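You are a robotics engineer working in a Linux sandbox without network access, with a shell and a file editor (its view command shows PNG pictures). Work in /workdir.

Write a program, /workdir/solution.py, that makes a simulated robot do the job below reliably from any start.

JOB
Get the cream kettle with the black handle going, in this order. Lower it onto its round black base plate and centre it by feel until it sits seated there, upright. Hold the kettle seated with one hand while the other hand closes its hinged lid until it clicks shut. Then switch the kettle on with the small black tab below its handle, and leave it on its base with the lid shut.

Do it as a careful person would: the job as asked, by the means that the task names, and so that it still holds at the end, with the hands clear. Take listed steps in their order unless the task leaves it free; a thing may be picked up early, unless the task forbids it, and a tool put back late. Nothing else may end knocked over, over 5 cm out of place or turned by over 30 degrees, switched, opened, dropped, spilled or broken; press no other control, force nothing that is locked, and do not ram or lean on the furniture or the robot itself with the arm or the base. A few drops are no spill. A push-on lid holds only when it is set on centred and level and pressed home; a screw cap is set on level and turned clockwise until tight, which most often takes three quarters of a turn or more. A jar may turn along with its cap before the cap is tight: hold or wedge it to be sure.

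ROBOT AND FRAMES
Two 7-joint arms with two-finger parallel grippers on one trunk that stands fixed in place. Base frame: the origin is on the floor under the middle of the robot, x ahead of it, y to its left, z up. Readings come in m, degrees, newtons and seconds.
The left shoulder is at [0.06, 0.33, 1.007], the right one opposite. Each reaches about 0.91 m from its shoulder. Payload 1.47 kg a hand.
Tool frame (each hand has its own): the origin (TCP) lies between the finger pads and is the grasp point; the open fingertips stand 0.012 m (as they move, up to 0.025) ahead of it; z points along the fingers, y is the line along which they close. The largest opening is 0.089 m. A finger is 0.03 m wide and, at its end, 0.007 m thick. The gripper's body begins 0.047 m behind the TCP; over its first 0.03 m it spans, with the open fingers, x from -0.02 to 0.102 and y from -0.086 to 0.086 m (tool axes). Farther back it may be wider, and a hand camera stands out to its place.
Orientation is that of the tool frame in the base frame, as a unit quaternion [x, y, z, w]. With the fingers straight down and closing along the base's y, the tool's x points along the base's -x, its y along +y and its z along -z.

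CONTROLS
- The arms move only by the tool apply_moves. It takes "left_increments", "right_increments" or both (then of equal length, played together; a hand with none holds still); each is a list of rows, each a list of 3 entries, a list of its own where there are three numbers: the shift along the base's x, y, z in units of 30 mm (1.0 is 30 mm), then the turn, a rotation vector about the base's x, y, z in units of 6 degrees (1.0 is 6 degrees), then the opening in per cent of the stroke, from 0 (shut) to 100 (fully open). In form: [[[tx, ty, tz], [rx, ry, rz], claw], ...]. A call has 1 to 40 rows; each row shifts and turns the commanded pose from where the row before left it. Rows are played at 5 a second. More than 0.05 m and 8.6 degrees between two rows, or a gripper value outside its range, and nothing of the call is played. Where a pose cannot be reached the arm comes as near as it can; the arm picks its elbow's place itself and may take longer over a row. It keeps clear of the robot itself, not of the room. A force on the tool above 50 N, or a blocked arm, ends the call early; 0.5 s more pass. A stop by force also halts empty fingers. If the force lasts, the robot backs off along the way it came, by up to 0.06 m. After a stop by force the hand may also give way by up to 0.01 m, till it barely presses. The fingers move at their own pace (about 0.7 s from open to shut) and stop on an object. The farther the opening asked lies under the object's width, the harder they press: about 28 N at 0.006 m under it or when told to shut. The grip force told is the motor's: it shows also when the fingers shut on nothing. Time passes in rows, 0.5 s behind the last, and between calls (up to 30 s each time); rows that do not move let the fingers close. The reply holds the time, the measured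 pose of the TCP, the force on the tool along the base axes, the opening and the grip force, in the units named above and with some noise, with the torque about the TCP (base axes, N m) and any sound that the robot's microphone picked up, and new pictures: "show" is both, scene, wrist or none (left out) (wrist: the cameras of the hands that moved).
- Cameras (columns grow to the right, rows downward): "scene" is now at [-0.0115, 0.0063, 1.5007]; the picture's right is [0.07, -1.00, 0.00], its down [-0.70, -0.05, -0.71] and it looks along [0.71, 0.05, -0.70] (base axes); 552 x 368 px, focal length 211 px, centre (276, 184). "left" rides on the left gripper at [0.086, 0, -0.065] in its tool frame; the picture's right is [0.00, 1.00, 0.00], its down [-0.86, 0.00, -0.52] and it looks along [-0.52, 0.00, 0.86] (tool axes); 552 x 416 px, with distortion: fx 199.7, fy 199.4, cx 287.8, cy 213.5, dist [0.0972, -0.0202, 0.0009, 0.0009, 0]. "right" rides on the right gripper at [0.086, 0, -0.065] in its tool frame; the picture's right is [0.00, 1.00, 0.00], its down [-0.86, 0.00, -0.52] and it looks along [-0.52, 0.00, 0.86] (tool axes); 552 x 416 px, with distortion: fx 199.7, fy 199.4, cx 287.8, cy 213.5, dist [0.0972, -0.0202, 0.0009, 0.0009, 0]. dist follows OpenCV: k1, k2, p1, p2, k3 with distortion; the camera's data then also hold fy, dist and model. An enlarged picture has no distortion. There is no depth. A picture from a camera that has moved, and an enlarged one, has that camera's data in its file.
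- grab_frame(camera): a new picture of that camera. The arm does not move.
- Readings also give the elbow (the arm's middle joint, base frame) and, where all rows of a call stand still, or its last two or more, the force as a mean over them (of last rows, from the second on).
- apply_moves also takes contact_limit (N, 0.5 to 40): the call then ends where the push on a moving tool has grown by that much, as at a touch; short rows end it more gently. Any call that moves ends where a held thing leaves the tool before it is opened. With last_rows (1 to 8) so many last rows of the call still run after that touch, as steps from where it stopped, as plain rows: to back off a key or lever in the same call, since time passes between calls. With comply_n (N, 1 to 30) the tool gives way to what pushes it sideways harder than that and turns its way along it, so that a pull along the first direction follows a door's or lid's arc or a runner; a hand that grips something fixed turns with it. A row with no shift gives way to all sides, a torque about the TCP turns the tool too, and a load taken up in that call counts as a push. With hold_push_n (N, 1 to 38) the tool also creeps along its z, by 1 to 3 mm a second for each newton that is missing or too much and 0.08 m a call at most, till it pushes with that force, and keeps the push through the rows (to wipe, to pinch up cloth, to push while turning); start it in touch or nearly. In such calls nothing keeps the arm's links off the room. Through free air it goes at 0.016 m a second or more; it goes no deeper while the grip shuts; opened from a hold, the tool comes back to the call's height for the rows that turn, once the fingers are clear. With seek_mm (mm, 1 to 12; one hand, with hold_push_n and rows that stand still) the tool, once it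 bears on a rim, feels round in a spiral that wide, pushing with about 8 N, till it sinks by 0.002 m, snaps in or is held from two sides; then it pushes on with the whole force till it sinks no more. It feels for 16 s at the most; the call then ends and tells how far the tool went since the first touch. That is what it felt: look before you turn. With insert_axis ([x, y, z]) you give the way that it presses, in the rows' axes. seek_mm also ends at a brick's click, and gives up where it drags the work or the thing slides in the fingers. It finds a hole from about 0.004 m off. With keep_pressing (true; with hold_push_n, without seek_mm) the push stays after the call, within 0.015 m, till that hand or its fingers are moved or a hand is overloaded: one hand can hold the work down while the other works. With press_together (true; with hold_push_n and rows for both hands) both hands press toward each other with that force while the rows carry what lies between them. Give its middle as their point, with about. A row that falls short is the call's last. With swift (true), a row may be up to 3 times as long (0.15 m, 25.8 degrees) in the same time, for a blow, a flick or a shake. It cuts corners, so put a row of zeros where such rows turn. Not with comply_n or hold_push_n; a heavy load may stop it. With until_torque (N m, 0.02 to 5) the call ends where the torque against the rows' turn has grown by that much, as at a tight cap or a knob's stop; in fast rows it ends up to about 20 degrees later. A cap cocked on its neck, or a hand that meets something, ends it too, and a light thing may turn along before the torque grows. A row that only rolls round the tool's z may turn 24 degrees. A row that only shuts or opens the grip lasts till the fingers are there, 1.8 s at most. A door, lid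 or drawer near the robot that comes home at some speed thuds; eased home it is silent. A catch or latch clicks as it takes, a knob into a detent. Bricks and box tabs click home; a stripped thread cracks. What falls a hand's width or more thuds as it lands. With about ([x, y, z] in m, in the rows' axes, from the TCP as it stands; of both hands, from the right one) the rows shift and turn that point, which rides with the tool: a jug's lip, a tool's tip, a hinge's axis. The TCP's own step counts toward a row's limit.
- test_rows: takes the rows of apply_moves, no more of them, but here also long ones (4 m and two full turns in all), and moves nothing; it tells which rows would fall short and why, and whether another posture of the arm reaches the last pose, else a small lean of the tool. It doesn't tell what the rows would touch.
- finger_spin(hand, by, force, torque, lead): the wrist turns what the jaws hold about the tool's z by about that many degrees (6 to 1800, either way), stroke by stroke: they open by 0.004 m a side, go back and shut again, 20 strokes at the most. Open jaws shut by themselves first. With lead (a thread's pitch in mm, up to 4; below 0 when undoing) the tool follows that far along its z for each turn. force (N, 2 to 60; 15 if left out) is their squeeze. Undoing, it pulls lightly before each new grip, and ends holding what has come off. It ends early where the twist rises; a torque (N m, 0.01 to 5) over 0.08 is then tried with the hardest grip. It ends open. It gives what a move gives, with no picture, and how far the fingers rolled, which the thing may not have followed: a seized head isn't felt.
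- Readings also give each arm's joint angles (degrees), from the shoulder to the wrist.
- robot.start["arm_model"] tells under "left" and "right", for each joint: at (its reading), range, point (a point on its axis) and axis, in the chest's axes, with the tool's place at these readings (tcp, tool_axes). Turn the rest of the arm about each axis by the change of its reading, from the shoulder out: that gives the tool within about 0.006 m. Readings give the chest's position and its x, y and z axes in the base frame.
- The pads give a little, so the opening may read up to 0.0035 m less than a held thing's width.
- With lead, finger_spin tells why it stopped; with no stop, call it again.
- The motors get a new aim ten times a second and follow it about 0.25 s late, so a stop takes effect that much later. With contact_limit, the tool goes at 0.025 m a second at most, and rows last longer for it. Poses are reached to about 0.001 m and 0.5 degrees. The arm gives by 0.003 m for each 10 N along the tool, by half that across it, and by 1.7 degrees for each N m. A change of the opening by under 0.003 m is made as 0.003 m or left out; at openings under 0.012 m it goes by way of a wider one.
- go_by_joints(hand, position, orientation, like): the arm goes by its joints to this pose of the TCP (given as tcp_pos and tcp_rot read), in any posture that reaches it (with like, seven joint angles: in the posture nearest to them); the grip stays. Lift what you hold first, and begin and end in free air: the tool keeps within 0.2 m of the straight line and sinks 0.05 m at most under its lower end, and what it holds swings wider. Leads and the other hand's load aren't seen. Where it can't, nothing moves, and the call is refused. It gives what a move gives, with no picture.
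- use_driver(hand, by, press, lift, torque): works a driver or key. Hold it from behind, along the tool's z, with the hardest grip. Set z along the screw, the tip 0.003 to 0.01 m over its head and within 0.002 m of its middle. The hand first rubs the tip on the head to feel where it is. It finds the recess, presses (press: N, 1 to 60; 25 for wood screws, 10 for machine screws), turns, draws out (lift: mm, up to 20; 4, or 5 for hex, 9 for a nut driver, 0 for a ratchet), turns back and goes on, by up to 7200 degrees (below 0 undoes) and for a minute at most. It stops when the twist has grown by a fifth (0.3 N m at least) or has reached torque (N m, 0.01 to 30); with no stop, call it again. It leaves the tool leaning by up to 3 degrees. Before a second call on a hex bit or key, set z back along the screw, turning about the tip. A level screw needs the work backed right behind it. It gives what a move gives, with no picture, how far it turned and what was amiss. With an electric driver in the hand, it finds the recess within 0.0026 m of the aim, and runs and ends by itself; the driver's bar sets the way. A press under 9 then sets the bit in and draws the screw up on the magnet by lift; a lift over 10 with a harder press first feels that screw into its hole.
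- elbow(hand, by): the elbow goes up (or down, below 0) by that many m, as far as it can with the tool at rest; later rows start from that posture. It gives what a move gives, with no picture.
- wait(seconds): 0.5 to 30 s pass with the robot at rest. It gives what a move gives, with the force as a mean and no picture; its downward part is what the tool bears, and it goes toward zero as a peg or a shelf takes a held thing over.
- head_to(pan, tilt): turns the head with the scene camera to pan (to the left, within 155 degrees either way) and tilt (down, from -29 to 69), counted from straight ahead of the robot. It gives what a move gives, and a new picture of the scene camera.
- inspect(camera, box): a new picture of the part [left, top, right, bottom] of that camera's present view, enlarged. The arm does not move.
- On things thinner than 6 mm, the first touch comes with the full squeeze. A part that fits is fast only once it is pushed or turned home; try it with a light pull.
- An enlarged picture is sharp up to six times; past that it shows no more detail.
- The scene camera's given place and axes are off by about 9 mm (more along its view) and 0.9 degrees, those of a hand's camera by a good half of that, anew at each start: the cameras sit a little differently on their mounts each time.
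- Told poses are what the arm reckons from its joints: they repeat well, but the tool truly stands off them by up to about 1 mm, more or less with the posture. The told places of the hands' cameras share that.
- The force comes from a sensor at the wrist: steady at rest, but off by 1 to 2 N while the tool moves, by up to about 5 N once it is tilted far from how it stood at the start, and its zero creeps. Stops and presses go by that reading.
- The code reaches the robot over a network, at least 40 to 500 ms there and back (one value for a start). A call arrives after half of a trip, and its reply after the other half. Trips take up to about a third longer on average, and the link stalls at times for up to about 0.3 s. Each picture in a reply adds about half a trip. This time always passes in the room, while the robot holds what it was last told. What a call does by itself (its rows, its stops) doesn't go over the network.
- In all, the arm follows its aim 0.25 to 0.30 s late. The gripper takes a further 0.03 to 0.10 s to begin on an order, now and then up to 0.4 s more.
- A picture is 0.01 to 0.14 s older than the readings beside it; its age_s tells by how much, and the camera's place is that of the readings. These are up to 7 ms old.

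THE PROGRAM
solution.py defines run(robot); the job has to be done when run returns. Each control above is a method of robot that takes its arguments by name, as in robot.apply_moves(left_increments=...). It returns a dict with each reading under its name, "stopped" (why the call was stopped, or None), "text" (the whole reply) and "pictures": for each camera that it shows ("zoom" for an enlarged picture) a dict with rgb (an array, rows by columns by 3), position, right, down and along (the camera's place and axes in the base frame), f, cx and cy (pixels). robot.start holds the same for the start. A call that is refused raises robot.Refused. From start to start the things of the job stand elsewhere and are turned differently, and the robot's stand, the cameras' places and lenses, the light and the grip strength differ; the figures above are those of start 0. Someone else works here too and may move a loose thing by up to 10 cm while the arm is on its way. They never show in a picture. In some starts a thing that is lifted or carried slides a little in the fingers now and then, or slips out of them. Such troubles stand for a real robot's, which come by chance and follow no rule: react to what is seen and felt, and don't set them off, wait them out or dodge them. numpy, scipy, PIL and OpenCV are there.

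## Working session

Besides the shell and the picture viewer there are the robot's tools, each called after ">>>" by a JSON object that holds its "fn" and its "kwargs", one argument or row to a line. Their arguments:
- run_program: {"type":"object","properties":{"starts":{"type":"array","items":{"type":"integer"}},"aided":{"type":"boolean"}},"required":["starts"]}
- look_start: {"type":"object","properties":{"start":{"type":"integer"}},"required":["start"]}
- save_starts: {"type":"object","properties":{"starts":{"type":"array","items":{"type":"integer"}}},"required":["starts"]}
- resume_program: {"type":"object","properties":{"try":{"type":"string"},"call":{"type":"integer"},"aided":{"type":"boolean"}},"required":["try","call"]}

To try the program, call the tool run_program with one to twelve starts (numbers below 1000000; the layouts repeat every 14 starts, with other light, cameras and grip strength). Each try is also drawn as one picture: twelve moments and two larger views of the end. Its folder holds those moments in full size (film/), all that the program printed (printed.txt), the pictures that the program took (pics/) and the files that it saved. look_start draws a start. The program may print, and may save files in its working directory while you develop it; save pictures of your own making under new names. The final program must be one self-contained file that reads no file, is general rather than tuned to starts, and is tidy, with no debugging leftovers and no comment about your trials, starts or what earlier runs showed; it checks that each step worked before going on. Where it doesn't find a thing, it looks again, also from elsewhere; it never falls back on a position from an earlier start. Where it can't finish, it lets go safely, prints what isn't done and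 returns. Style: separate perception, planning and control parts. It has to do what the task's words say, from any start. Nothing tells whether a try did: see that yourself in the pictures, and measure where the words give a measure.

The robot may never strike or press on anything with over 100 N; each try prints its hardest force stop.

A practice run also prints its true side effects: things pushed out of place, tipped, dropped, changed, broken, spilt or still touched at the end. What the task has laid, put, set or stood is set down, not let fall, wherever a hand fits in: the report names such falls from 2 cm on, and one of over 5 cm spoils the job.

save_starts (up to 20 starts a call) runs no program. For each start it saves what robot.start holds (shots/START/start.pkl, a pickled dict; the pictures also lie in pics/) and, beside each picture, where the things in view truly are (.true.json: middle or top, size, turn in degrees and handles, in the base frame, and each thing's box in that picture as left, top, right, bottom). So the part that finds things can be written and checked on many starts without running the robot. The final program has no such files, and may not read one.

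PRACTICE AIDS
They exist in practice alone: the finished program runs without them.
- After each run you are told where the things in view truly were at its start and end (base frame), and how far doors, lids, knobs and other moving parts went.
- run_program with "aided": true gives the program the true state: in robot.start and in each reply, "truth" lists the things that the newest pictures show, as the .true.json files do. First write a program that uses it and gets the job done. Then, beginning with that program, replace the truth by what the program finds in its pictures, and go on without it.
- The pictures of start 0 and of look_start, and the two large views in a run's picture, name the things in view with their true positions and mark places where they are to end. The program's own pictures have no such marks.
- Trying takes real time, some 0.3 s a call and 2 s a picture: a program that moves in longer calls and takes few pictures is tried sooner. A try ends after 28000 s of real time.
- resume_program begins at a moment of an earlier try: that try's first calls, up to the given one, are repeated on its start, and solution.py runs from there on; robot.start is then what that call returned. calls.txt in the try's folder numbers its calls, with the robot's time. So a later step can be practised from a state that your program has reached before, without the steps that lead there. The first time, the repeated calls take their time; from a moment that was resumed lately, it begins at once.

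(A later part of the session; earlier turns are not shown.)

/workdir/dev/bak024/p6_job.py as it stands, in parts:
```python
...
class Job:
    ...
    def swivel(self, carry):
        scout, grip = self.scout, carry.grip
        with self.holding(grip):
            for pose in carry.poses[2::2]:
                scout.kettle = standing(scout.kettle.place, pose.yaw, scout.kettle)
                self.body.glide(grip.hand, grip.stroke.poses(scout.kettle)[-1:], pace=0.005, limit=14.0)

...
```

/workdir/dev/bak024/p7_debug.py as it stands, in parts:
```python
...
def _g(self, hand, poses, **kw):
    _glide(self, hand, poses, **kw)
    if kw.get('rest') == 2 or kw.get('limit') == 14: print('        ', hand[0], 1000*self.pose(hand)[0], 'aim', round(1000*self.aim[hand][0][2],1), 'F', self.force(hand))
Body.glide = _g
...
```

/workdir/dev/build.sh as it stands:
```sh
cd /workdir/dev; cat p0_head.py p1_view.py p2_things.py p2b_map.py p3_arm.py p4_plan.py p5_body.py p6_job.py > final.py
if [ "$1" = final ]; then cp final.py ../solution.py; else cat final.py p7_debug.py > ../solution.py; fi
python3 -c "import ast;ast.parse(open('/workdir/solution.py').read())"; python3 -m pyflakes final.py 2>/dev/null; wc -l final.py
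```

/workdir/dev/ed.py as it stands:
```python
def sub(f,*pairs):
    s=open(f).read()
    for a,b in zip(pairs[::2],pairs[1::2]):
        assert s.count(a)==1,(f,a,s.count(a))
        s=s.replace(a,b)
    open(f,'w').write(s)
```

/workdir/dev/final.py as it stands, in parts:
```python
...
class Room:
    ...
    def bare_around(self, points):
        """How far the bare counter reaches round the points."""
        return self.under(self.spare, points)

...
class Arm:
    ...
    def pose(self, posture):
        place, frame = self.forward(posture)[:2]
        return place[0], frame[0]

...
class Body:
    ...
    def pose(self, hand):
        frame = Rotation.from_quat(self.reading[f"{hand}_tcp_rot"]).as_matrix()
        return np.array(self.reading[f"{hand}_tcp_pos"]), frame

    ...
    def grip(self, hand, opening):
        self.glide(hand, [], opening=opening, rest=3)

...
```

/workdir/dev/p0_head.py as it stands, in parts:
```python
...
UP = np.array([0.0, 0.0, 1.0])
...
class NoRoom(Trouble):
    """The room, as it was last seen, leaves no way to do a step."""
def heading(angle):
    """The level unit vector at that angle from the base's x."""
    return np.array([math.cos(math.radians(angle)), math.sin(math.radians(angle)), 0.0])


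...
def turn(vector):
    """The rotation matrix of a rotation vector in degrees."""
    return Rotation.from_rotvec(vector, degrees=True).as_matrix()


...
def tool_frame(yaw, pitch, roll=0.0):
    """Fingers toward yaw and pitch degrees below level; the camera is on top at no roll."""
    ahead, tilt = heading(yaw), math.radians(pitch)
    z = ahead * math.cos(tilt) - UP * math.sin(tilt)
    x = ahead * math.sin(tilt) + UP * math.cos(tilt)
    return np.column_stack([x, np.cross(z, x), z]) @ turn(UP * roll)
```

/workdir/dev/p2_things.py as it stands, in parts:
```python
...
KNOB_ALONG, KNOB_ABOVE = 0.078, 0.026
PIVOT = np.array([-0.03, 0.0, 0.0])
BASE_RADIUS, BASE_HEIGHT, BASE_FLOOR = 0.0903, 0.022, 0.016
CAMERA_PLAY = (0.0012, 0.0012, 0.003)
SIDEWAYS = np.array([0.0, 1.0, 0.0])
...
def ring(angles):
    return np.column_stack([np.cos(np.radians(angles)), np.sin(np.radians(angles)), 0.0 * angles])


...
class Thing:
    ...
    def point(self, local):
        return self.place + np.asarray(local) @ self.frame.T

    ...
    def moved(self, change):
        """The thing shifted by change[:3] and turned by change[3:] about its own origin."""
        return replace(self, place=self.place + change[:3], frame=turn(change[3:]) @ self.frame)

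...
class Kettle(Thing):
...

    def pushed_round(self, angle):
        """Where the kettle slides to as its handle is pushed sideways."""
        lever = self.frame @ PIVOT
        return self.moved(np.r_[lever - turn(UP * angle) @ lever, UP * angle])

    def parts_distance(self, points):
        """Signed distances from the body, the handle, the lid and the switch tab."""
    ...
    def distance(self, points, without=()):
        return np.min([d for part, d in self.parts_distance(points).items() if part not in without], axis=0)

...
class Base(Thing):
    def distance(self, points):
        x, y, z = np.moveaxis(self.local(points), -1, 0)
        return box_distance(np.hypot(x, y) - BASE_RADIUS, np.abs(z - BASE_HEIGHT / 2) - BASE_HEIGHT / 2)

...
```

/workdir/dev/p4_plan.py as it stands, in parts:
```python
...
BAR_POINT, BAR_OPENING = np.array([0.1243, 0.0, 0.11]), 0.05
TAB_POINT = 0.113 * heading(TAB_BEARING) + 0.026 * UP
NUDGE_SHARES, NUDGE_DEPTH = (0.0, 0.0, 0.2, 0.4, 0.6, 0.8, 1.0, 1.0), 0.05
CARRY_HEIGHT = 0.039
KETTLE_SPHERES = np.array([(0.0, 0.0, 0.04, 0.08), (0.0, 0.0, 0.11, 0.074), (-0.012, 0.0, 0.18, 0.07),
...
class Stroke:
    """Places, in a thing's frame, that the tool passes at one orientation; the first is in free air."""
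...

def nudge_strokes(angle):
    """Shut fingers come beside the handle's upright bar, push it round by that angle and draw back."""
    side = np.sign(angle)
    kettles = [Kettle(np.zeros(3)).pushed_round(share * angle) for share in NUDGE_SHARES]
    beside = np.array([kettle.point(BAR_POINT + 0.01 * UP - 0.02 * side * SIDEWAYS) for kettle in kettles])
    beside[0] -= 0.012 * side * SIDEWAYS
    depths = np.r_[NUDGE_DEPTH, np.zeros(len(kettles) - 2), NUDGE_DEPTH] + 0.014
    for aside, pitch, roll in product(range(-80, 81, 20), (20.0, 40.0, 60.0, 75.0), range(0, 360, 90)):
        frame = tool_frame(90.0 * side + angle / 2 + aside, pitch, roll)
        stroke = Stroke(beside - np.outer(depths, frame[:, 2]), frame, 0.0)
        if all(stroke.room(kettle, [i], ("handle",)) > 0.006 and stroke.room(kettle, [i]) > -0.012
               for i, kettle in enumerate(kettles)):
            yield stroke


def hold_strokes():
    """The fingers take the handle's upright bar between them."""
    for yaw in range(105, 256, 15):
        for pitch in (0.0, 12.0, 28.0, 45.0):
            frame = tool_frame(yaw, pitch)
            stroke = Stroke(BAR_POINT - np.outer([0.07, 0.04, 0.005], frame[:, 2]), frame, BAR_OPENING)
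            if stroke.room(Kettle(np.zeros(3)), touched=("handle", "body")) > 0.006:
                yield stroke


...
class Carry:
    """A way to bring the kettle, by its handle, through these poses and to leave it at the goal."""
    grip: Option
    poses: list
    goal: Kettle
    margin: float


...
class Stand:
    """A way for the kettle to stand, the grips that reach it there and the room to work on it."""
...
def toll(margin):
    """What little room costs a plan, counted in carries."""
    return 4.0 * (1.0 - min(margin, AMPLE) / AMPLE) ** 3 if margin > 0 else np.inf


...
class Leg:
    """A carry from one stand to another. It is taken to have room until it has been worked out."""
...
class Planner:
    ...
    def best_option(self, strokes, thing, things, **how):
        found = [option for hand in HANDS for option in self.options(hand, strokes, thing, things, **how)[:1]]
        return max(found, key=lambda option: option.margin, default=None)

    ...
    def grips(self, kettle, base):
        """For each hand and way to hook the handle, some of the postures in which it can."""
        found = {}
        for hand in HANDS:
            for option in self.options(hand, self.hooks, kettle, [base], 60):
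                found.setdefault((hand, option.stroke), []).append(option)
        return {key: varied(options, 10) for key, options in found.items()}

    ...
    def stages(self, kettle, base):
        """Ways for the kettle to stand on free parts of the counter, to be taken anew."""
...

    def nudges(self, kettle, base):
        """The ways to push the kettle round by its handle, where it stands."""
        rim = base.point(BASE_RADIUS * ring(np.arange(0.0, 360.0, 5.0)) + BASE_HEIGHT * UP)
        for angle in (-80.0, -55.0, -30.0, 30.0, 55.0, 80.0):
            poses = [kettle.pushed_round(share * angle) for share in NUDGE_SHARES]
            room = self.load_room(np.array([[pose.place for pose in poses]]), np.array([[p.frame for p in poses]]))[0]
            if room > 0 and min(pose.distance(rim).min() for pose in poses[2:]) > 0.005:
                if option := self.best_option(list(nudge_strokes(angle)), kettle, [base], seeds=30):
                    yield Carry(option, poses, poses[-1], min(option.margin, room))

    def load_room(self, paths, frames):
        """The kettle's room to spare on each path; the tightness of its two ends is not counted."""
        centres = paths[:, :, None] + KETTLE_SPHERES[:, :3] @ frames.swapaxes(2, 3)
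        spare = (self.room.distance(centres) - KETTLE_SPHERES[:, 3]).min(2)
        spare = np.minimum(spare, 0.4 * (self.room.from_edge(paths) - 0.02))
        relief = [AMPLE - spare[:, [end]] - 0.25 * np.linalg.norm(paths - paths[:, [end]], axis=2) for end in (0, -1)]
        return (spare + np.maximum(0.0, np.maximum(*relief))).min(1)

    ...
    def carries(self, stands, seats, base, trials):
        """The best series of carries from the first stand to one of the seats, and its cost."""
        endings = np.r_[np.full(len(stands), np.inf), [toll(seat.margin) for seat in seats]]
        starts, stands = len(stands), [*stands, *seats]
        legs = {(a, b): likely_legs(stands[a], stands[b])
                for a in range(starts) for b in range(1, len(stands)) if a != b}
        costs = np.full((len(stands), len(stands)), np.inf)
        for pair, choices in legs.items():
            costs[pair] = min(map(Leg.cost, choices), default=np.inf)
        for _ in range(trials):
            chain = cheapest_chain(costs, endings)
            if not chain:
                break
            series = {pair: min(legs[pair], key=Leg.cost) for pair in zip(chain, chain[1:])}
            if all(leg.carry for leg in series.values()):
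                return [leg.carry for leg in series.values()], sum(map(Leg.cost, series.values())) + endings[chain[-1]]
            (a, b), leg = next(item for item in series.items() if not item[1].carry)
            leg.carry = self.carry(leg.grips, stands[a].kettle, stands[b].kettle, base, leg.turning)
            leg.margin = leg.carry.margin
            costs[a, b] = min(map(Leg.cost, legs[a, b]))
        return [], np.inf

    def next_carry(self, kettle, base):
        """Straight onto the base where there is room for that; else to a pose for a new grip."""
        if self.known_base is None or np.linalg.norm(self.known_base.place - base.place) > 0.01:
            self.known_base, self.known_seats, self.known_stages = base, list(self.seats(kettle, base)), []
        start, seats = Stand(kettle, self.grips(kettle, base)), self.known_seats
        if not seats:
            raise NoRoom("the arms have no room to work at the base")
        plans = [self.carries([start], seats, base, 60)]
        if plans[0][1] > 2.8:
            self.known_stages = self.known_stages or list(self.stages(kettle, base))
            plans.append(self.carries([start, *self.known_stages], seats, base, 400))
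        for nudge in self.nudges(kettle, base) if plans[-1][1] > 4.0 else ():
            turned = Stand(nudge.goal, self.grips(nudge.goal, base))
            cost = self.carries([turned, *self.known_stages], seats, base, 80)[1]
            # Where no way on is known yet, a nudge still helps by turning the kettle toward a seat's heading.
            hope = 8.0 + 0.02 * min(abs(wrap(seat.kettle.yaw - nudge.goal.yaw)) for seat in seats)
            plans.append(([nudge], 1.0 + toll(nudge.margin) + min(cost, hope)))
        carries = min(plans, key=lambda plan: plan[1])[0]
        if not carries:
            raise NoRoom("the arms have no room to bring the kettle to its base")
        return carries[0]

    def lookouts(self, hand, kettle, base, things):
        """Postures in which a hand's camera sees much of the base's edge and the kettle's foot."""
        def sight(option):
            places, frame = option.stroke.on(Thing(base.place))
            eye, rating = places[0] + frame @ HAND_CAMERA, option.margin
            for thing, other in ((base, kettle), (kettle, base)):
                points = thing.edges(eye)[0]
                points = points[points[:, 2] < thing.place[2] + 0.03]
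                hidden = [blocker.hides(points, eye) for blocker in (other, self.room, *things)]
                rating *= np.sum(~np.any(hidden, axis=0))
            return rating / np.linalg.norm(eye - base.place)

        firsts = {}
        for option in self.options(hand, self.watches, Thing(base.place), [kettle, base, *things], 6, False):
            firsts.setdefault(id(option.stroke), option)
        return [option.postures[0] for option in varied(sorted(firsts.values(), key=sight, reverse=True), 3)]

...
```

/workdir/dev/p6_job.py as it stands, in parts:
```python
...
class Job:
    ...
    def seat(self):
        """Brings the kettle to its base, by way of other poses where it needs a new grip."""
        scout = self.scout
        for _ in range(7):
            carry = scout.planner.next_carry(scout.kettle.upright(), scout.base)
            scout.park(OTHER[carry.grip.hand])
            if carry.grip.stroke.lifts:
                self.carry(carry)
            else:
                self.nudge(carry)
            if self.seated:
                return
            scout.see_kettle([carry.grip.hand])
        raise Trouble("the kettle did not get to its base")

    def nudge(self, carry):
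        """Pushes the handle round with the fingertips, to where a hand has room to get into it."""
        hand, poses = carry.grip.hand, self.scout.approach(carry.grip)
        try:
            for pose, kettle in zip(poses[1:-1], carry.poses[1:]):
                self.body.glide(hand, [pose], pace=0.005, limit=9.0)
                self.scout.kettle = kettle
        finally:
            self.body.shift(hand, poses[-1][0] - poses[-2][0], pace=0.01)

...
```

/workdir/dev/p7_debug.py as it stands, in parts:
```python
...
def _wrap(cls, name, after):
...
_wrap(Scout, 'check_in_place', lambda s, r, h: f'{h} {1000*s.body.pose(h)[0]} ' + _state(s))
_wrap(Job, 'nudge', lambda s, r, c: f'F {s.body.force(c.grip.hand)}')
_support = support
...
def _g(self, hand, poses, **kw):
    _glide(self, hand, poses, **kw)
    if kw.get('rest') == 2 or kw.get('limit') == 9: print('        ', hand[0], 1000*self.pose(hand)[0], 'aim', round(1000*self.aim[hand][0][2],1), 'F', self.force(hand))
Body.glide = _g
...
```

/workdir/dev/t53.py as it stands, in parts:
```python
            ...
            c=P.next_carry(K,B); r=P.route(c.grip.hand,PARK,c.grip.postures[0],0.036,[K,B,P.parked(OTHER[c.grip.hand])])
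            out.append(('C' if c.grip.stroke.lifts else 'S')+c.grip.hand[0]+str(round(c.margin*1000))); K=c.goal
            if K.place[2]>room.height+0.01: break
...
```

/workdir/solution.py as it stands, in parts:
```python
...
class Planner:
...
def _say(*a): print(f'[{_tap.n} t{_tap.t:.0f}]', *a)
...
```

```bash
cd /workdir/dev; python3 - <<'E'
from ed import sub
s=open('p4_plan.py').read()
def cut(s,a,b,new):
    i=s.index(a); j=s.index(b,i); return s[:i]+new+s[j:]
s=cut(s,'def nudge_strokes(angle):','def hold_strokes():','''def pushing(kettles, contact, frame, opening, part):
    """The stroke that pushes a kettle through these poses at a point of that part, and draws back."""
    depths = np.r_[0.064, np.full(len(kettles) - 2, 0.014), 0.064]
    places = np.array([kettle.point(contact) for kettle in kettles]) - np.outer(depths, frame[:, 2])
    stroke = Stroke(places, frame, opening)
    if all(stroke.room(kettle, [i], (part,)) > 0.006 and stroke.room(kettle, [i]) > -0.012
           for i, kettle in enumerate(kettles)):
        yield stroke


@cache
def nudge(angle):
    """Shut fingers beside the handle's upright bar push the kettle round: its poses and the strokes."""
    side, strokes = np.sign(angle), []
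    kettles = [Kettle(PIVOT - frame @ PIVOT, frame) for frame in turn(np.outer(SLIDE_SHARES, angle * UP))]
    for aside, pitch, roll in product(range(-80, 81, 20), (20.0, 40.0, 60.0, 75.0), range(0, 360, 90)):
        frame = tool_frame(90.0 * side + angle / 2 + aside, pitch, roll)
        strokes += pushing(kettles, BAR_POINT + 0.01 * UP - 0.021 * side * SIDEWAYS, frame, 0.0, "handle")
    return kettles, strokes


@cache
def shove(way):
    """Two fingertips, low on its body, push the kettle that way: its poses and the strokes."""
    kettles, strokes = [Kettle(share * SHOVE_LENGTH * heading(way)) for share in SLIDE_SHARES], []
    for aside, pitch, roll in product((-25.0, 0.0, 25.0), (15.0, 35.0, 55.0), (0.0, 180.0)):
        frame = tool_frame(way + aside, pitch, roll)
        strokes += pushing(kettles, 0.08 * (UP - heading(way + aside)), frame, 0.04, "body")
    return kettles, strokes


''')
s=cut(s,'    def nudges(','    def load_room(','''    def slides(self, kettle, base):
        """The ways to push the kettle about on the counter, clear of its base."""
        rim = base.point(BASE_RADIUS * ring(np.arange(0.0, 360.0, 5.0)) + BASE_HEIGHT * UP)
        for steps, strokes in (*map(nudge, (-80, -55, -30, 30, 55, 80)), *map(shove, range(0, 360, 20))):
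            places, frames = kettle.point([s.place for s in steps]), kettle.frame @ [s.frame for s in steps]
            poses = [replace(kettle, place=place, frame=frame) for place, frame in zip(places, frames)]
            room = self.load_room(places[None], frames[None])[0]
            if (strokes and room > 0 and self.room.bare_around(places)[-1] > 0.01
                    and min(pose.distance(rim).min() for pose in poses[2:]) > 0.005):
                if option := self.best_option(strokes, kettle, [base], seeds=30):
                    yield Carry(option, poses, poses[-1], min(option.margin, room))

''')
s=cut(s,'    def next_carry(','    def lookouts(','''    def after_slides(self, kettle, base, count):
        """Plans that begin with so many slides of the kettle: the first slide, and the whole cost."""
        for slide in self.slides(kettle, base):
            if count > 1:
                rest = min((cost for _, cost in self.after_slides(slide.goal, base, count - 1)), default=np.inf)
            else:
                stand = Stand(slide.goal, self.grips(slide.goal, base))
                rest = self.carries([stand, *self.known_stages], self.known_seats, base, 80)[1]
            yield slide, 1.0 + toll(slide.margin) + rest

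    def next_carry(self, kettle, base):
        """Straight onto the base where there is room for that; else to a pose for a new grip."""
        if self.known_base is None or np.linalg.norm(self.known_base.place - base.place) > 0.01:
            self.known_base, self.known_seats, self.known_stages = base, list(self.seats(kettle, base)), []
        start, seats = Stand(kettle, self.grips(kettle, base)), self.known_seats
        if not seats:
            raise NoRoom("the arms have no room to work at the base")
        plans = [self.carries([start], seats, base, 60)]
        if plans[0][1] > 2.8:
            self.known_stages = self.known_stages or list(self.stages(kettle, base))
            plans.append(self.carries([start, *self.known_stages], seats, base, 400))
        for count, dear in ((1, 4.0), (2, 8.0)):
            if min(cost for _, cost in plans) > dear:
                plans += self.after_slides(kettle, base, count)
        carry, cost = min(plans, key=lambda plan: plan[1])
        if not np.isfinite(cost):
            raise NoRoom("the arms have no room to bring the kettle to its base")
        return carry

''')
open('p4_plan.py','w').write(s)
sub('p4_plan.py','NUDGE_SHARES, NUDGE_DEPTH = (0.0, 0.0, 0.2, 0.4, 0.6, 0.8, 1.0, 1.0), 0.05\n',
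'''# A kettle that is pushed sideways at its handle turns about a point beyond its middle.
PIVOT = np.array([-0.03, 0.0, 0.0])
SLIDE_SHARES, SHOVE_LENGTH = (0.0, 0.0, 0.2, 0.4, 0.6, 0.8, 1.0, 1.0), 0.07
''',
'''"""The best series of carries from the first stand to one of the seats, and its cost."""
''','''"""The best series of carries from the first stand to one of the seats: its first, and its cost."""
        if not stands[0].grips:
            return None, np.inf
''',
'''                return [leg.carry for leg in series.values()], sum(map(Leg.cost, series.values())) + endings[chain[-1]]
''','''                return series[0, chain[1]].carry, sum(map(Leg.cost, series.values())) + endings[chain[-1]]
''','        return [], np.inf','        return None, np.inf',
'''    """A way to bring the kettle, by its handle, through these poses and to leave it at the goal."""''',
'''    """A way for a hand to bring the kettle through these poses and to leave it at the goal."""''')
sub('p2_things.py','PIVOT = np.array([-0.03, 0.0, 0.0])\n','',
'''    def pushed_round(self, angle):
        """Where the kettle slides to as its handle is pushed sideways."""
        lever = self.frame @ PIVOT
        return self.moved(np.r_[lever - turn(UP * angle) @ lever, UP * angle])

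''','')
sub('p6_job.py','self.nudge(carry)','self.slide(carry)','''    def nudge(self, carry):
        """Pushes the handle round with the fingertips, to where a hand has room to get into it."""''',
'''    def slide(self, carry):
        """Pushes the kettle with the fingertips, to where a hand has room to get into its handle."""''','pace=0.005, limit=9.0','pace=0.005, limit=14.0')
sub('p7_debug.py',"_wrap(Job, 'nudge',","_wrap(Job, 'slide',","kw.get('limit') == 9","kw.get('limit') == 14")
E
sed -i "s/else 'S')/else 'S' if c.grip.stroke.opening else 'N')/" t50.py t53.py
bash build.sh; export OMP_NUM_THREADS=1 OPENBLAS_NUM_THREADS=1; (python3 t53.py 18 45 71 90 95 69 75 4 5 27 > a.txt 2>&1 &  python3 t53.py 91 42 44 70 98 > b.txt 2>&1; python3 t12.py 1 >> b.txt;  wait); cat a.txt b.txt
```

```text
1902 final.py
18 12 [49. 13.] 45 [76.  2.] 5 Sl23 Nl25 Cl25 Cl22 24
45 13 [51. 14.] 10 [86. 12.] 7 Nl25 Cl22 7
71 13 [46. 15.] 49 [64. -1.] 19 Nl23 Sl25 Cr22 206
90 9 [48.  9.] -29 [78.  2.] 4 Sl25 Cl25 Cr22 10
95 6 [52.  0.] -43 [70. 12.] 11 Sl25 Cl22 9
69 0 [46. 19.] 80 [84.  7.] 6 Sl25 Cr21 Cl19 12
75 9 [43. 10.] 76 [71. 14.] 7 Sl25 Cl15 Cl8 28
4 10 [46. 21.] -151 [76.  9.] 6 Cl5 6
5 9 [38.  8.] -23 [64.  8.] 7 Cl9 7
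27 0 [38. -0.] -74 [85. 10.] 7 Cr5 8
91 10 [42. 19.] -37 [75.  4.] 5 Nl25 Nl25 Cl25 Cl22 213
42 2 [49. 16.] -134 [71.  9.] 10 Cl7 7
44 9 [44. 20.] 154 [79. -1.] 2 Cl25 Cl8 6
70 9 [49.  3.] 167 [79. 12.] 6 Cr25 Cl8 8
98 5 [42. -5.] -75 [69.  3.] 10 Cr3 11
1 hooks {'r0': 25}
   swivel right 14 -43 -> -123 [ 0.5  -0.15  0.86] [  18.   66.  -85.   54.  108.  136. -123.] 3 128.3
   carry right 17 -123 -> 104 [ 0.62 -0.51  0.87] [ -1.  61. -17.  55.  52. 150. 122.] 4 128.5
   seats 104:19r1
```

```bash
cd /workdir/dev; cat > m_slide.py <<'E'

_nc = Planner.next_carry
_forced = []
def _force(self, kettle, base):
    if not _forced:
        _forced.append(1); rng = np.random.default_rng(int(1e6*abs(kettle.place[1])))
        S = [c for c in self.slides(kettle, base) if c.margin > 0.008]
        N = [c for c in S if c.grip.stroke.opening == 0]
        S = N if N and rng.random() < 0.55 else [c for c in S if c.grip.stroke.opening]
        c = S[rng.integers(len(S))]
        _say('FORCED', 'shove' if c.grip.stroke.opening else 'nudge', c.grip.hand, f'm {1000*c.margin:.0f} from {1000*kettle.place} {kettle.yaw:.0f} to {1000*c.goal.place} {c.goal.yaw:.0f} z {c.grip.stroke.frame[:,2]} x {c.grip.stroke.frame[:,0]}')
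        return c
    return _nc(self, kettle, base)
Planner.next_carry = _force
E
bash build.sh; cat m_slide.py >> ../solution.py
```

```text
1902 final.py
```

>>> {"fn": "run_program", "kwargs": {
  "starts": [14,16,17,19,20,23,24,25]
}}

```text
start 14: the program ran to its end; ended at 1670 s after 963 calls; force stops 0; side effects: none; picture: runs/025_start14/film.png
truly, at the start (base frame, m): kettle middle [0.492, 0.107, 0.958], turned 172.0 degrees; kettle base top [0.869, 0.089, 0.877], turned -95.0 degrees; kettle lid middle [0.47, 0.109, 1.116], turned to 82.0 degrees (shut 0.0, open 82.0); kettle switch middle [0.482, 0.206, 0.882], turned to 0.0 degrees (shut 0.0, open 14.0); microwave power dial middle [0.51, 0.427, 1.054], turned to 180.0 degrees (shut 0.0, open 180.0); microwave timer dial middle [0.51, 0.427, 0.957], turned to 0.0 degrees (shut 0.0, open 300.0)
truly, at the end (base frame, m): kettle middle [0.844, 0.072, 0.974], turned -141.0 degrees; kettle lid middle [0.866, 0.089, 1.075], turned to -0.0 degrees (shut 0.0, open 82.0); kettle switch middle [0.766, 0.132, 0.889], turned to 14.0 degrees (shut 0.0, open 14.0); microwave power dial middle [0.51, 0.427, 1.054], turned to 180.0 degrees (shut 0.0, open 180.0)
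truly, parts that move: kettle lid turns from 0 (shut) to 82 (open) degrees: 82 at the start, -0 to 82 on the way, -0 at the end; kettle switch turns from 0 (shut) to 14 (open) degrees: 0 at the start, 0 to 14 on the way, 14 at the end; microwave power dial turns from 0 (shut) to 180 (open) degrees: 180 at the start, 180 to 180 on the way, 180 at the end; microwave timer dial turns from 0 (shut) to 300 (open) degrees: 0 at the start, 0 to 0 on the way, 0 at the end; coffee machine lid turns from 0 (shut) to 100 (open) degrees: -0 at the start, -0 to -0 on the way, -0 at the end; coffee machine switch turns from -7 (shut) to 7 (open) degrees: -7 at the start, -7 to -7 on the way, -7 at the end
Setback: the arm fell short with the kettle.
Setback: the arm fell short with the kettle.
Setback: the arm fell short with the kettle.
Setback: the arm fell short with the kettle.
Setback: the arm fell short with the kettle.
Setback: the arm fell short with the kettle.
Setback: the arm fell short with the kettle.
The kettle is on its base, shut and switched on.

start 16: the program ran to its end; ended at 376 s after 260 calls; force stops 0; side effects: none; picture: runs/025_start16/film.png
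truly, at the start (base frame, m): kettle middle [0.508, -0.02, 0.958], turned -86.0 degrees; kettle base top [0.677, 0.271, 0.877], turned 177.0 degrees; kettle lid middle [0.51, -0.042, 1.116], turned to 82.0 degrees (shut 0.0, open 82.0); kettle switch middle [0.414, -0.051, 0.882], turned to 0.0 degrees (shut 0.0, open 14.0); coffee machine lid middle [0.758, -0.22, 1.166], turned to -0.0 degrees (shut 0.0, open 100.0); tea towel middle [0.478, -0.271, 0.863], its own corners [[0.402, -0.381, 0.861], [0.409, -0.382, 0.863], [0.408, -0.374, 0.864], [0.405, -0.372, 0.866]], 27% lying open; microwave power dial middle [0.511, 0.426, 1.054], turned to 180.0 degrees (shut 0.0, open 180.0); coffee jug middle [0.691, -0.22, 0.966], turned 180.0 degrees
truly, at the end (base frame, m): kettle middle [0.687, 0.241, 0.974], turned -71.0 degrees; kettle lid middle [0.678, 0.267, 1.075], turned to -0.0 degrees (shut 0.0, open 82.0); kettle switch middle [0.604, 0.187, 0.889], turned to 14.0 degrees (shut 0.0, open 14.0); microwave power dial middle [0.511, 0.426, 1.054], turned to 180.0 degrees (shut 0.0, open 180.0)
truly, parts that move: kettle lid turns from 0 (shut) to 82 (open) degrees: 82 at the start, -0 to 82 on the way, -0 at the end; kettle switch turns from 0 (shut) to 14 (open) degrees: 0 at the start, 0 to 14 on the way, 14 at the end; coffee machine lid turns from 0 (shut) to 100 (open) degrees: -0 at the start, -0 to -0 on the way, -0 at the end; microwave power dial turns from 0 (shut) to 180 (open) degrees: 180 at the start, 180 to 180 on the way, 180 at the end; microwave timer dial turns from 0 (shut) to 300 (open) degrees: 0 at the start, 0 to 0 on the way, 0 at the end; coffee machine switch turns from -7 (shut) to 7 (open) degrees: -7 at the start, -7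 to -7 on the way, -7 at the end; microwave door turns from 0 (shut) to 100 (open) degrees: 0 at the start, 0 to 0 on the way, 0 at the end
The kettle is on its base, shut and switched on.

start 17: the program ran to its end; ended at 675 s after 361 calls; force stops 0; side effects: none; picture: runs/025_start17/film.png
truly, at the start (base frame, m): kettle middle [0.484, -0.044, 0.958], turned 6.0 degrees; kettle base top [0.666, 0.26, 0.877], turned 102.0 degrees; kettle lid middle [0.506, -0.041, 1.116], turned to 82.0 degrees (shut 0.0, open 82.0); kettle switch middle [0.519, -0.137, 0.882], turned to 0.0 degrees (shut 0.0, open 14.0); microwave power dial middle [0.511, 0.426, 1.054], turned to 180.0 degrees (shut 0.0, open 180.0)
truly, at the end (base frame, m): kettle middle [0.648, 0.235, 0.974], turned -127.0 degrees; kettle lid middle [0.665, 0.258, 1.075], turned to -0.0 degrees (shut 0.0, open 82.0); kettle switch middle [0.557, 0.273, 0.889], turned to 14.0 degrees (shut 0.0, open 14.0); microwave power dial middle [0.511, 0.426, 1.054], turned to 180.0 degrees (shut 0.0, open 180.0)
truly, parts that move: kettle lid turns from 0 (shut) to 82 (open) degrees: 82 at the start, -0 to 82 on the way, -0 at the end; kettle switch turns from 0 (shut) to 14 (open) degrees: 0 at the start, 0 to 14 on the way, 14 at the end; microwave power dial turns from 0 (shut) to 180 (open) degrees: 180 at the start, 180 to 180 on the way, 180 at the end; coffee machine lid turns from 0 (shut) to 100 (open) degrees: -0 at the start, -0 to -0 on the way, -0 at the end; microwave timer dial turns from 0 (shut) to 300 (open) degrees: 0 at the start, 0 to 0 on the way, 0 at the end; coffee machine switch turns from -7 (shut) to 7 (open) degrees: -7 at the start, -7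 to -7 on the way, -7 at the end; microwave door turns from 0 (shut) to 100 (open) degrees: 0 at the start, 0 to 0 on the way, 0 at the end
The kettle is on its base, shut and switched on.

start 19: the program ran to its end; ended at 658 s after 306 calls; force stops 0; side effects: none; picture: runs/025_start19/film.png
truly, at the start (base frame, m): kettle middle [0.461, -0.041, 0.958], turned -29.0 degrees; kettle base top [0.785, 0.045, 0.877], turned -74.0 degrees; kettle lid middle [0.48, -0.051, 1.116], turned to 82.0 degrees (shut 0.0, open 82.0); kettle switch middle [0.435, -0.137, 0.882], turned to 0.0 degrees (shut 0.0, open 14.0); microwave power dial middle [0.511, 0.376, 1.054], turned to 180.0 degrees (shut 0.0, open 180.0); microwave timer dial middle [0.511, 0.376, 0.957], turned to 0.0 degrees (shut 0.0, open 300.0); coffee machine lid middle [0.758, -0.27, 1.166], turned to -0.0 degrees (shut 0.0, open 100.0)
truly, at the end (base frame, m): kettle middle [0.78, 0.013, 0.974], turned -101.0 degrees; kettle lid middle [0.786, 0.04, 1.075], turned to -0.0 degrees (shut 0.0, open 82.0); kettle switch middle [0.682, 0.008, 0.889], turned to 14.0 degrees (shut 0.0, open 14.0); microwave power dial middle [0.511, 0.376, 1.054], turned to 180.0 degrees (shut 0.0, open 180.0)
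truly, parts that move: kettle lid turns from 0 (shut) to 82 (open) degrees: 82 at the start, -0 to 82 on the way, -0 at the end; kettle switch turns from 0 (shut) to 14 (open) degrees: 0 at the start, 0 to 14 on the way, 14 at the end; microwave power dial turns from 0 (shut) to 180 (open) degrees: 180 at the start, 180 to 180 on the way, 180 at the end; microwave timer dial turns from 0 (shut) to 300 (open) degrees: 0 at the start, 0 to 0 on the way, 0 at the end; coffee machine lid turns from 0 (shut) to 100 (open) degrees: -0 at the start, -0 to -0 on the way, -0 at the end; microwave door turns from 0 (shut) to 100 (open) degrees: 0 at the start, 0 to 0 on the way, 0 at the end; coffee machine switch turns from -7 (shut) to 7 (open) degrees: -7 at the start, -7 to -7 on the way, -7 at the end
Setback: the left hand was stopped in row 3 (left hand): the force on the tool changed by as much as was asked.
The kettle is on its base, shut and switched on.

start 20: the program ran to its end; ended at 377 s after 246 calls; force stops 0; side effects: none; picture: runs/025_start20/film.png
truly, at the start (base frame, m): kettle middle [0.518, 0.121, 0.958], turned 95.0 degrees; kettle base top [0.725, 0.07, 0.877], turned -101.0 degrees; kettle lid middle [0.515, 0.143, 1.116], turned to 82.0 degrees (shut 0.0, open 82.0); kettle switch middle [0.612, 0.154, 0.882], turned to 0.0 degrees (shut 0.0, open 14.0); coffee machine lid middle [0.758, -0.22, 1.166], turned to -0.0 degrees (shut 0.0, open 100.0); microwave power dial middle [0.511, 0.426, 1.054], turned to 180.0 degrees (shut 0.0, open 180.0); coffee jug middle [0.691, -0.22, 0.966], turned 180.0 degrees; coffee machine middle [0.752, -0.22, 1.007], turned -90.0 degrees; microwave timer dial middle [0.511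, 0.426, 0.957], turned to 0.0 degrees (shut 0.0, open 300.0); tea towel middle [0.478, -0.271, 0.863], its own corners [[0.402, -0.381, 0.861], [0.409, -0.382, 0.863], [0.408, -0.374, 0.864], [0.405, -0.372, 0.866]], 27% lying open
truly, at the end (base frame, m): kettle middle [0.695, 0.085, 0.974], turned 152.0 degrees; kettle lid middle [0.719, 0.071, 1.075], turned to -0.0 degrees (shut 0.0, open 82.0); kettle switch middle [0.719, 0.18, 0.889], turned to 14.0 degrees (shut 0.0, open 14.0); microwave power dial middle [0.511, 0.426, 1.054], turned to 180.0 degrees (shut 0.0, open 180.0)
truly, parts that move: kettle lid turns from 0 (shut) to 82 (open) degrees: 82 at the start, -0 to 82 on the way, -0 at the end; kettle switch turns from 0 (shut) to 14 (open) degrees: 0 at the start, 0 to 14 on the way, 14 at the end; coffee machine lid turns from 0 (shut) to 100 (open) degrees: -0 at the start, -0 to -0 on the way, -0 at the end; microwave power dial turns from 0 (shut) to 180 (open) degrees: 180 at the start, 180 to 180 on the way, 180 at the end; microwave timer dial turns from 0 (shut) to 300 (open) degrees: 0 at the start, 0 to 0 on the way, 0 at the end; coffee machine switch turns from -7 (shut) to 7 (open) degrees: -7 at the start, -7 to -7 on the way, -7 at the end; microwave door turns from 0 (shut) to 100 (open) degrees: 0 at the start, 0 to 0 on the way, 0 at the end
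Setback: the right hand was stopped in row 3 (right hand): the force on the tool changed by as much as was asked.
The kettle is on its base, shut and switched on.

start 23: the program ran to its end; ended at 469 s after 323 calls; force stops 0; side effects: none; picture: runs/025_start23/film.png
truly, at the start (base frame, m): kettle middle [0.437, 0.028, 0.958], turned -59.0 degrees; kettle base top [0.753, 0.074, 0.877], turned -37.0 degrees; kettle lid middle [0.449, 0.01, 1.116], turned to 82.0 degrees (shut 0.0, open 82.0); kettle switch middle [0.367, -0.043, 0.882], turned to 0.0 degrees (shut 0.0, open 14.0); coffee machine lid middle [0.658, -0.22, 1.166], turned to -0.0 degrees (shut 0.0, open 100.0); microwave power dial middle [0.411, 0.426, 1.054], turned to 180.0 degrees (shut 0.0, open 180.0)
truly, at the end (base frame, m): kettle middle [0.737, 0.045, 0.974], turned -119.0 degrees; kettle lid middle [0.751, 0.069, 1.075], turned to -0.0 degrees (shut 0.0, open 82.0); kettle switch middle [0.642, 0.07, 0.889], turned to 14.0 degrees (shut 0.0, open 14.0); microwave power dial middle [0.411, 0.426, 1.054], turned to 180.0 degrees (shut 0.0, open 180.0)
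truly, parts that move: kettle lid turns from 0 (shut) to 82 (open) degrees: 82 at the start, -0 to 82 on the way, -0 at the end; kettle switch turns from 0 (shut) to 14 (open) degrees: 0 at the start, 0 to 14 on the way, 14 at the end; coffee machine lid turns from 0 (shut) to 100 (open) degrees: -0 at the start, -0 to -0 on the way, -0 at the end; microwave power dial turns from 0 (shut) to 180 (open) degrees: 180 at the start, 180 to 180 on the way, 180 at the end; microwave timer dial turns from 0 (shut) to 300 (open) degrees: 0 at the start, 0 to 0 on the way, 0 at the end; coffee machine switch turns from -7 (shut) to 7 (open) degrees: -7 at the start, -7 to -7 on the way, -7 at the end; microwave door turns from 0 (shut) to 100 (open) degrees: 0 at the start, 0 to 0 on the way, 0 at the end
Setback: the left hand was stopped in row 3 (left hand): the force on the tool changed by as much as was asked.
The kettle is on its base, shut and switched on.

start 24: the program ran to its end; ended at 350 s after 244 calls; force stops 0; side effects: none; picture: runs/025_start24/film.png
truly, at the start (base frame, m): kettle middle [0.397, 0.073, 0.958], turned -59.0 degrees; kettle base top [0.648, 0.144, 0.877], turned -14.0 degrees; kettle lid middle [0.409, 0.054, 1.116], turned to 82.0 degrees (shut 0.0, open 82.0); kettle switch middle [0.326, 0.003, 0.882], turned to 0.0 degrees (shut 0.0, open 14.0); microwave power dial middle [0.461, 0.476, 1.054], turned to 180.0 degrees (shut 0.0, open 180.0); coffee machine lid middle [0.708, -0.17, 1.166], turned to -0.0 degrees (shut 0.0, open 100.0); tea towel middle [0.428, -0.221, 0.863], its own corners [[0.352, -0.331, 0.861], [0.359, -0.332, 0.863], [0.358, -0.324, 0.864], [0.355, -0.322, 0.866]], 27% lying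 open; microwave timer dial middle [0.461, 0.476, 0.957], turned to 0.0 degrees (shut 0.0, open 300.0)
truly, at the end (base frame, m): kettle middle [0.64, 0.113, 0.974], turned -102.0 degrees; kettle lid middle [0.647, 0.14, 1.075], turned to -0.0 degrees (shut 0.0, open 82.0); kettle switch middle [0.542, 0.11, 0.889], turned to 14.0 degrees (shut 0.0, open 14.0); microwave power dial middle [0.461, 0.476, 1.054], turned to 180.0 degrees (shut 0.0, open 180.0)
truly, parts that move: kettle lid turns from 0 (shut) to 82 (open) degrees: 82 at the start, 0 to 82 on the way, -0 at the end; kettle switch turns from 0 (shut) to 14 (open) degrees: 0 at the start, 0 to 14 on the way, 14 at the end; microwave power dial turns from 0 (shut) to 180 (open) degrees: 180 at the start, 180 to 180 on the way, 180 at the end; coffee machine lid turns from 0 (shut) to 100 (open) degrees: -0 at the start, -0 to -0 on the way, -0 at the end; microwave timer dial turns from 0 (shut) to 300 (open) degrees: 0 at the start, 0 to 0 on the way, 0 at the end; coffee machine switch turns from -7 (shut) to 7 (open) degrees: -7 at the start, -7 to -7 on the way, -7 at the end
Setback: the left hand was stopped in row 3 (left hand): the force on the tool changed by as much as was asked.
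The kettle is on its base, shut and switched on.

start 25: the program ran to its end; ended at 572 s after 343 calls; force stops 0; side effects: none; picture: runs/025_start25/film.png
truly, at the start (base frame, m): kettle middle [0.496, 0.174, 0.958], turned 81.0 degrees; kettle base top [0.799, 0.039, 0.877], turned -177.0 degrees; kettle lid middle [0.499, 0.196, 1.116], turned to 82.0 degrees (shut 0.0, open 82.0); microwave power dial middle [0.511, 0.376, 1.054], turned to 180.0 degrees (shut 0.0, open 180.0)
truly, at the end (base frame, m): kettle middle [0.775, 0.018, 0.974], turned -134.0 degrees; kettle lid middle [0.795, 0.038, 1.075], turned to -0.0 degrees (shut 0.0, open 82.0); kettle switch middle [0.691, 0.068, 0.889], turned to 14.0 degrees (shut 0.0, open 14.0); microwave power dial middle [0.511, 0.376, 1.054], turned to 180.0 degrees (shut 0.0, open 180.0)
truly, parts that move: kettle lid turns from 0 (shut) to 82 (open) degrees: 82 at the start, -0 to 82 on the way, -0 at the end; microwave power dial turns from 0 (shut) to 180 (open) degrees: 180 at the start, 180 to 180 on the way, 180 at the end; coffee machine lid turns from 0 (shut) to 100 (open) degrees: -0 at the start, -0 to -0 on the way, -0 at the end; kettle switch turns from 0 (shut) to 14 (open) degrees: 0 at the start, 0 to 14 on the way, 14 at the end; microwave timer dial turns from 0 (shut) to 300 (open) degrees: 0 at the start, 0 to 0 on the way, 0 at the end; microwave door turns from 0 (shut) to 100 (open) degrees: 0 at the start, 0 to 0 on the way, 0 at the end; microwave turntable turns from 0 (shut) to 90 (open) degrees: 0 at the start, 0 to 0 on the way, 0 at the end; first aid cabinet door turns from 0 (shut) to 105 (open) degrees: 0 at the start, 0 to 0 on the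 way, 0 at the end
Setback: the right hand was stopped in row 11 (right hand): the force on the tool changed by as much as was asked.
Setback: the left arm has no free way.
The kettle is on its base, shut and switched on.
```

```bash
cd /workdir/dev; for s in 14 16 17 19 20 23 24 25; do echo "== $s"; awk '/FORCED/{p=1} p{print} /next_carry|Setback/{if(p&&n++>=0)exit}' ../runs/025_start$s/log.txt | grep -v 'check_in_place\|HOP' | cut -c1-150 | head -14; done
```

```text
== 14
[44 t67] FORCED nudge left m 25 from [523.8 102.1 860.1] 172 to [532.8  75.9 860.1] -133 z [-0.5 -0.2 -0.9] x [ 0.8  0.3 -0.5]
[44 t67] go right [   0.  -35.    0.   75.    0.  110. -135.] off 1 
[44 t67] go right [   0.  -35.    0.   75.    0.  110. -135.] off 1 
[61 t104] see_kettle  K [525. 102. 859.] yaw 171.8 tilt 0.2 B [870.6  90.3 861. ] sup K96/0.78 
         l [397.4 139.  991.3] aim 991.1 F [-2.7  1.5  0.3]
         l [393.  111.8 991.4] aim 991.1 F [-2.   5.7  0.8]
         l [392.8  80.7 991.3] aim 991.1 F [-1.8  4.   0.5]
         l [398.3  51.  991.3] aim 991.1 F [-1.8  5.   0.9]
         l [410.3  22.9 991.7] aim 991.1 F [-2.3  2.9  0.2]
         l [426.4  -2.  991.8] aim 991.1 F [-2.3  3.1  0.4]
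[69 t120] slide F [-0.1  1.5 -0.9] 
[72 t121] see_kettle  K [525.   65.3 858. ] yaw -132.5 tilt 0.1 B [870.6  90.3 859. ] sup K60/0.87 
[72 t121] next_carry right lifts True m 22 -> [870.6  90.3 875. ] -112 
== 16
[43 t58] FORCED shove left m 25 from [507.1  10.3 858.6] -86 to [439.1  -6.5 858.6] -86 z [ 0.3 -0.5 -0.8] x [-0.5  0.7 -0.6]
[43 t58] go right [   0.  -35.    0.   75.    0.  110. -135.] off 1 
[43 t58] go right [   0.  -35.    0.   75.    0.  110. -135.] off 1 
[59 t96] see_kettle  K [506.8  10.9 859.7] yaw -85.8 tilt 0.2 B [679.  271.6 859.7] sup K159/0.85 
         l [577.3  69.2 953.6] aim 951.2 F [4.5 2.2 3.9]
         l [565.8  67.1 953.6] aim 951.2 F [6.1 3.1 3.6]
         l [553.   64.1 953.7] aim 951.2 F [6.9 3.2 4. ]
         l [539.1  61.6 953.8] aim 951.2 F [6.7 3.3 3.2]
         l [526.1  57.9 953.5] aim 951.2 F [6.3 3.3 3.9]
         l [512.2  54.3 953.7] aim 951.2 F [6.  3.7 3.3]
[67 t107] slide F [ 0.1 -0.5  0.7] 
[73 t110] see_kettle  K [449.8 -18.2 859.4] yaw -77.8 tilt 0.2 B [679.  271.6 859.7] sup K170/0.85 K107/0.60 K90/0.60 K163/0.81 
[73 t110] next_carry left lifts True m 19 -> [679.  271.6 875.7] -72 (5s)
== 17
[44 t79] FORCED shove left m 25 from [453.8 -48.8 857.1] 6 to [405.1 -99.1 857.1] 6 z [-0.3 -0.7 -0.6] x [-0.2 -0.5  0.8]
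[44 t79] go right [   0.  -35.    0.   75.    0.  110. -135.] off 1 
[44 t79] go right [   0.  -35.    0.   75.    0.  110. -135.] off 1 
[59 t119] see_kettle  K [452.5 -48.7 858.7] yaw 5.9 tilt 0.1 B [668.4 260.  858.7] sup K135/0.84 
         l [484.1  40.8 948.7] aim 946.7 F [-0.5  4.6  3.3]
         l [476.7  32.  948.1] aim 946.7 F [2.  4.8 2. ]
         l [467.9  21.9 948.8] aim 946.7 F [3.4 5.6 3.3]
         l [459.   12.2 949.1] aim 946.7 F [2.7 5.8 4.1]
         l [449.    1.9 948.5] aim 946.7 F [3.3 5.1 3.2]
         l [440.1  -7.8 949.1] aim 946.7 F [3.3 5.3 3. ]
[67 t135] slide F [-0.7 -0.4  0.4] 
[70 t137] see_kettle  K [ 416.4 -102.6  858.8] yaw 13.4 tilt 0.0 B [668.4 260.  858.7] sup K126/0.79 
[70 t137] next_carry right lifts True m 25 -> [480.   90.  858.7] 120 (12s)
== 19
[44 t84] FORCED nudge right m 25 from [433.2 -26.5 859.9] -29 to [436.9 -11.4 859.9] 1 z [-0.2  0.7 -0.6] x [-0.2  0.6  0.8]
[44 t84] go left [   0.  -35.    0.   75.    0.  110. -135.] off 1 
[44 t84] go left [   0.  -35.    0.   75.    0.  110. -135.] off 1 
[60 t125] see_kettle  K [433.4 -26.7 860.9] yaw -28.7 tilt 0.1 B [787.6  46.  861.2] sup K142/0.76 
         r [ 530.3 -116.9  990.5] aim 989.9 F [-0.4 -2.3  1.4]
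         r [ 538.7 -103.1  990.4] aim 989.9 F [-1.  -2.7  1. ]
         r [546.3 -88.2 990.5] aim 989.9 F [-1.  -2.6  1.3]
         r [551.5 -72.5 990.1] aim 989.9 F [-2.1 -2.7  2.4]
         r [556.8 -57.5 990.6] aim 989.9 F [-1.4 -2.1  1. ]
         r [559.7 -41.6 990.1] aim 989.9 F [-0.5 -3.6  0.9]
[68 t142] slide F [-0.6  0.7  0.6] 
[71 t143] see_kettle  K [453.3 -18.7 861.5] yaw 5.8 tilt 0.1 B [787.6  46.  860.9] sup K138/0.84 
[71 t143] next_carry left lifts False m 13 -> [390.3 -49.2 861.5] 6 (60s)
== 20
[44 t65] FORCED shove right m 22 from [522.1  91.5 857. ] 95 to [492.  154.7 857. ] 95 z [ 0.6 -0.  -0.8] x [-0.8  0.1 -0.6]
[44 t65] go left [   0.  -35.    0.   75.    0.  110. -135.] off 1 
[44 t65] go left [   0.  -35.    0.   75.    0.  110. -135.] off 1 
[62 t104] see_kettle  K [521.2  91.3 859. ] yaw 95.1 tilt 0.2 B [724.9  73.  858.4] sup K146/0.92 
         r [523.   -1.7 953.5] aim 950.4 F [-1.8 -9.9  8.3]
         r [518.2  10.5 952.4] aim 950.4 F [ 1.4 -7.8  4.9]
         r [512.7  22.9 951.8] aim 950.4 F [ 2.  -7.1  5.1]
         r [506.6  36.  951.5] aim 950.4 F [ 2.2 -5.3  3.8]
         r [501.2  48.7 951.9] aim 950.4 F [ 1.6 -8.1  5.6]
   [69] STOP stopped in row 3 (right hand): the force on the tool changed by as much as was asked; the commanded pose now lies on the row's line, as f
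[70 t117] slide TROUBLE the right hand was stopped in row 3 (right hand): the force on the tool changed by as much as was asked
Setback: the right hand was stopped in row 3 (right hand): the force on the tool changed by as much as was asked.
== 23
[41 t62] FORCED nudge right m 19 from [421.8  54.  857.3] -59 to [432.5  65.2 857.3] -29 z [-0.2  0.9 -0.3] x [-0.1  0.3  0.9]
[41 t62] go left [   0.  -35.    0.   75.    0.  110. -135.] off 1 
[41 t62] go left [   0.  -35.    0.   75.    0.  110. -135.] off 1 
[60 t97] see_kettle  K [421.5  54.8 859.7] yaw -58.8 tilt 0.2 B [755.3  73.6 859.1] sup K201/0.85 
         r [459.1 -73.5 984.7] aim 984.5 F [-1.9 -2.1  1. ]
         r [473.5 -65.4 984.5] aim 984.5 F [-2.1 -2.5  1.2]
         r [486.6 -56.5 984.6] aim 984.5 F [-1.5 -2.   0.5]
         r [500.  -46.2 984.4] aim 984.5 F [-0.8 -1.4  0.6]
         r [511.3 -34.5 984.6] aim 984.5 F [-2.3 -1.5  1.2]
         r [521.4 -22.1 984.3] aim 984.5 F [-2.3 -1.9  1. ]
[68 t110] slide F [0.1 0.7 0.1] 
[71 t111] see_kettle  K [442.   53.8 860.1] yaw -25.6 tilt 0.2 B [755.3  73.6 859.7] sup K161/0.84 
[71 t111] next_carry left lifts False m 25 -> [436.6 123.6 860.1] -26 (17s)
== 24
[43 t63] FORCED shove left m 25 from [381.4  99.5 858.8] -59 to [415.5 160.6 858.8] -59 z [-0.   0.6 -0.8] x [ 0.1 -0.8 -0.6]
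[43 t63] go right [   0.  -35.    0.   75.    0.  110. -135.] off 1 
[43 t63] go right [   0.  -35.    0.   75.    0.  110. -135.] off 1 
[59 t98] see_kettle  K [381.5  99.5 858.7] yaw -59.4 tilt 0.1 B [648.8 143.2 860.7] sup K84/0.86 
         l [306.1  44.8 953.8] aim 950.2 F [-7.9 -3.   5.9]
         l [315.   57.4 952.3] aim 950.2 F [-3.  -4.2  2.5]
         l [320.8  67.6 953.2] aim 950.2 F [-5.4 -5.7  4.4]
         l [328.4  80.6 953.3] aim 950.2 F [-5.1 -5.4  3.1]
   [65] STOP stopped in row 3 (left hand): the force on the tool changed by as much as was asked; the commanded pose now lies on the row's line, as fa
[66 t109] slide TROUBLE the left hand was stopped in row 3 (left hand): the force on the tool changed by as much as was asked
Setback: the left hand was stopped in row 3 (left hand): the force on the tool changed by as much as was asked.
== 25
[43 t68] FORCED shove right m 25 from [493.3 143.4 853.9] 81 to [546.1 189.4 853.9] 81 z [ 0.2 -0.5 -0.8] x [-0.3  0.7 -0.6]
[43 t68] go left [   0.  -35.    0.   75.    0.  110. -135.] off 1 
[43 t68] go left [   0.  -35.    0.   75.    0.  110. -135.] off 1 
[60 t107] see_kettle  K [493.5 142.9 855.9] yaw 81.1 tilt 0.1 B [804.3  38.6 854.4] sup K118/0.86 
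   [62] STOP stopped in row 11 (right hand): the force on the tool changed by as much as was asked; the commanded pose now lies on the row's line, as 
[63 t114] slide TROUBLE the right hand was stopped in row 11 (right hand): the force on the tool changed by as much as was asked
Setback: the right hand was stopped in row 11 (right hand): the force on the tool changed by as much as was asked.
```

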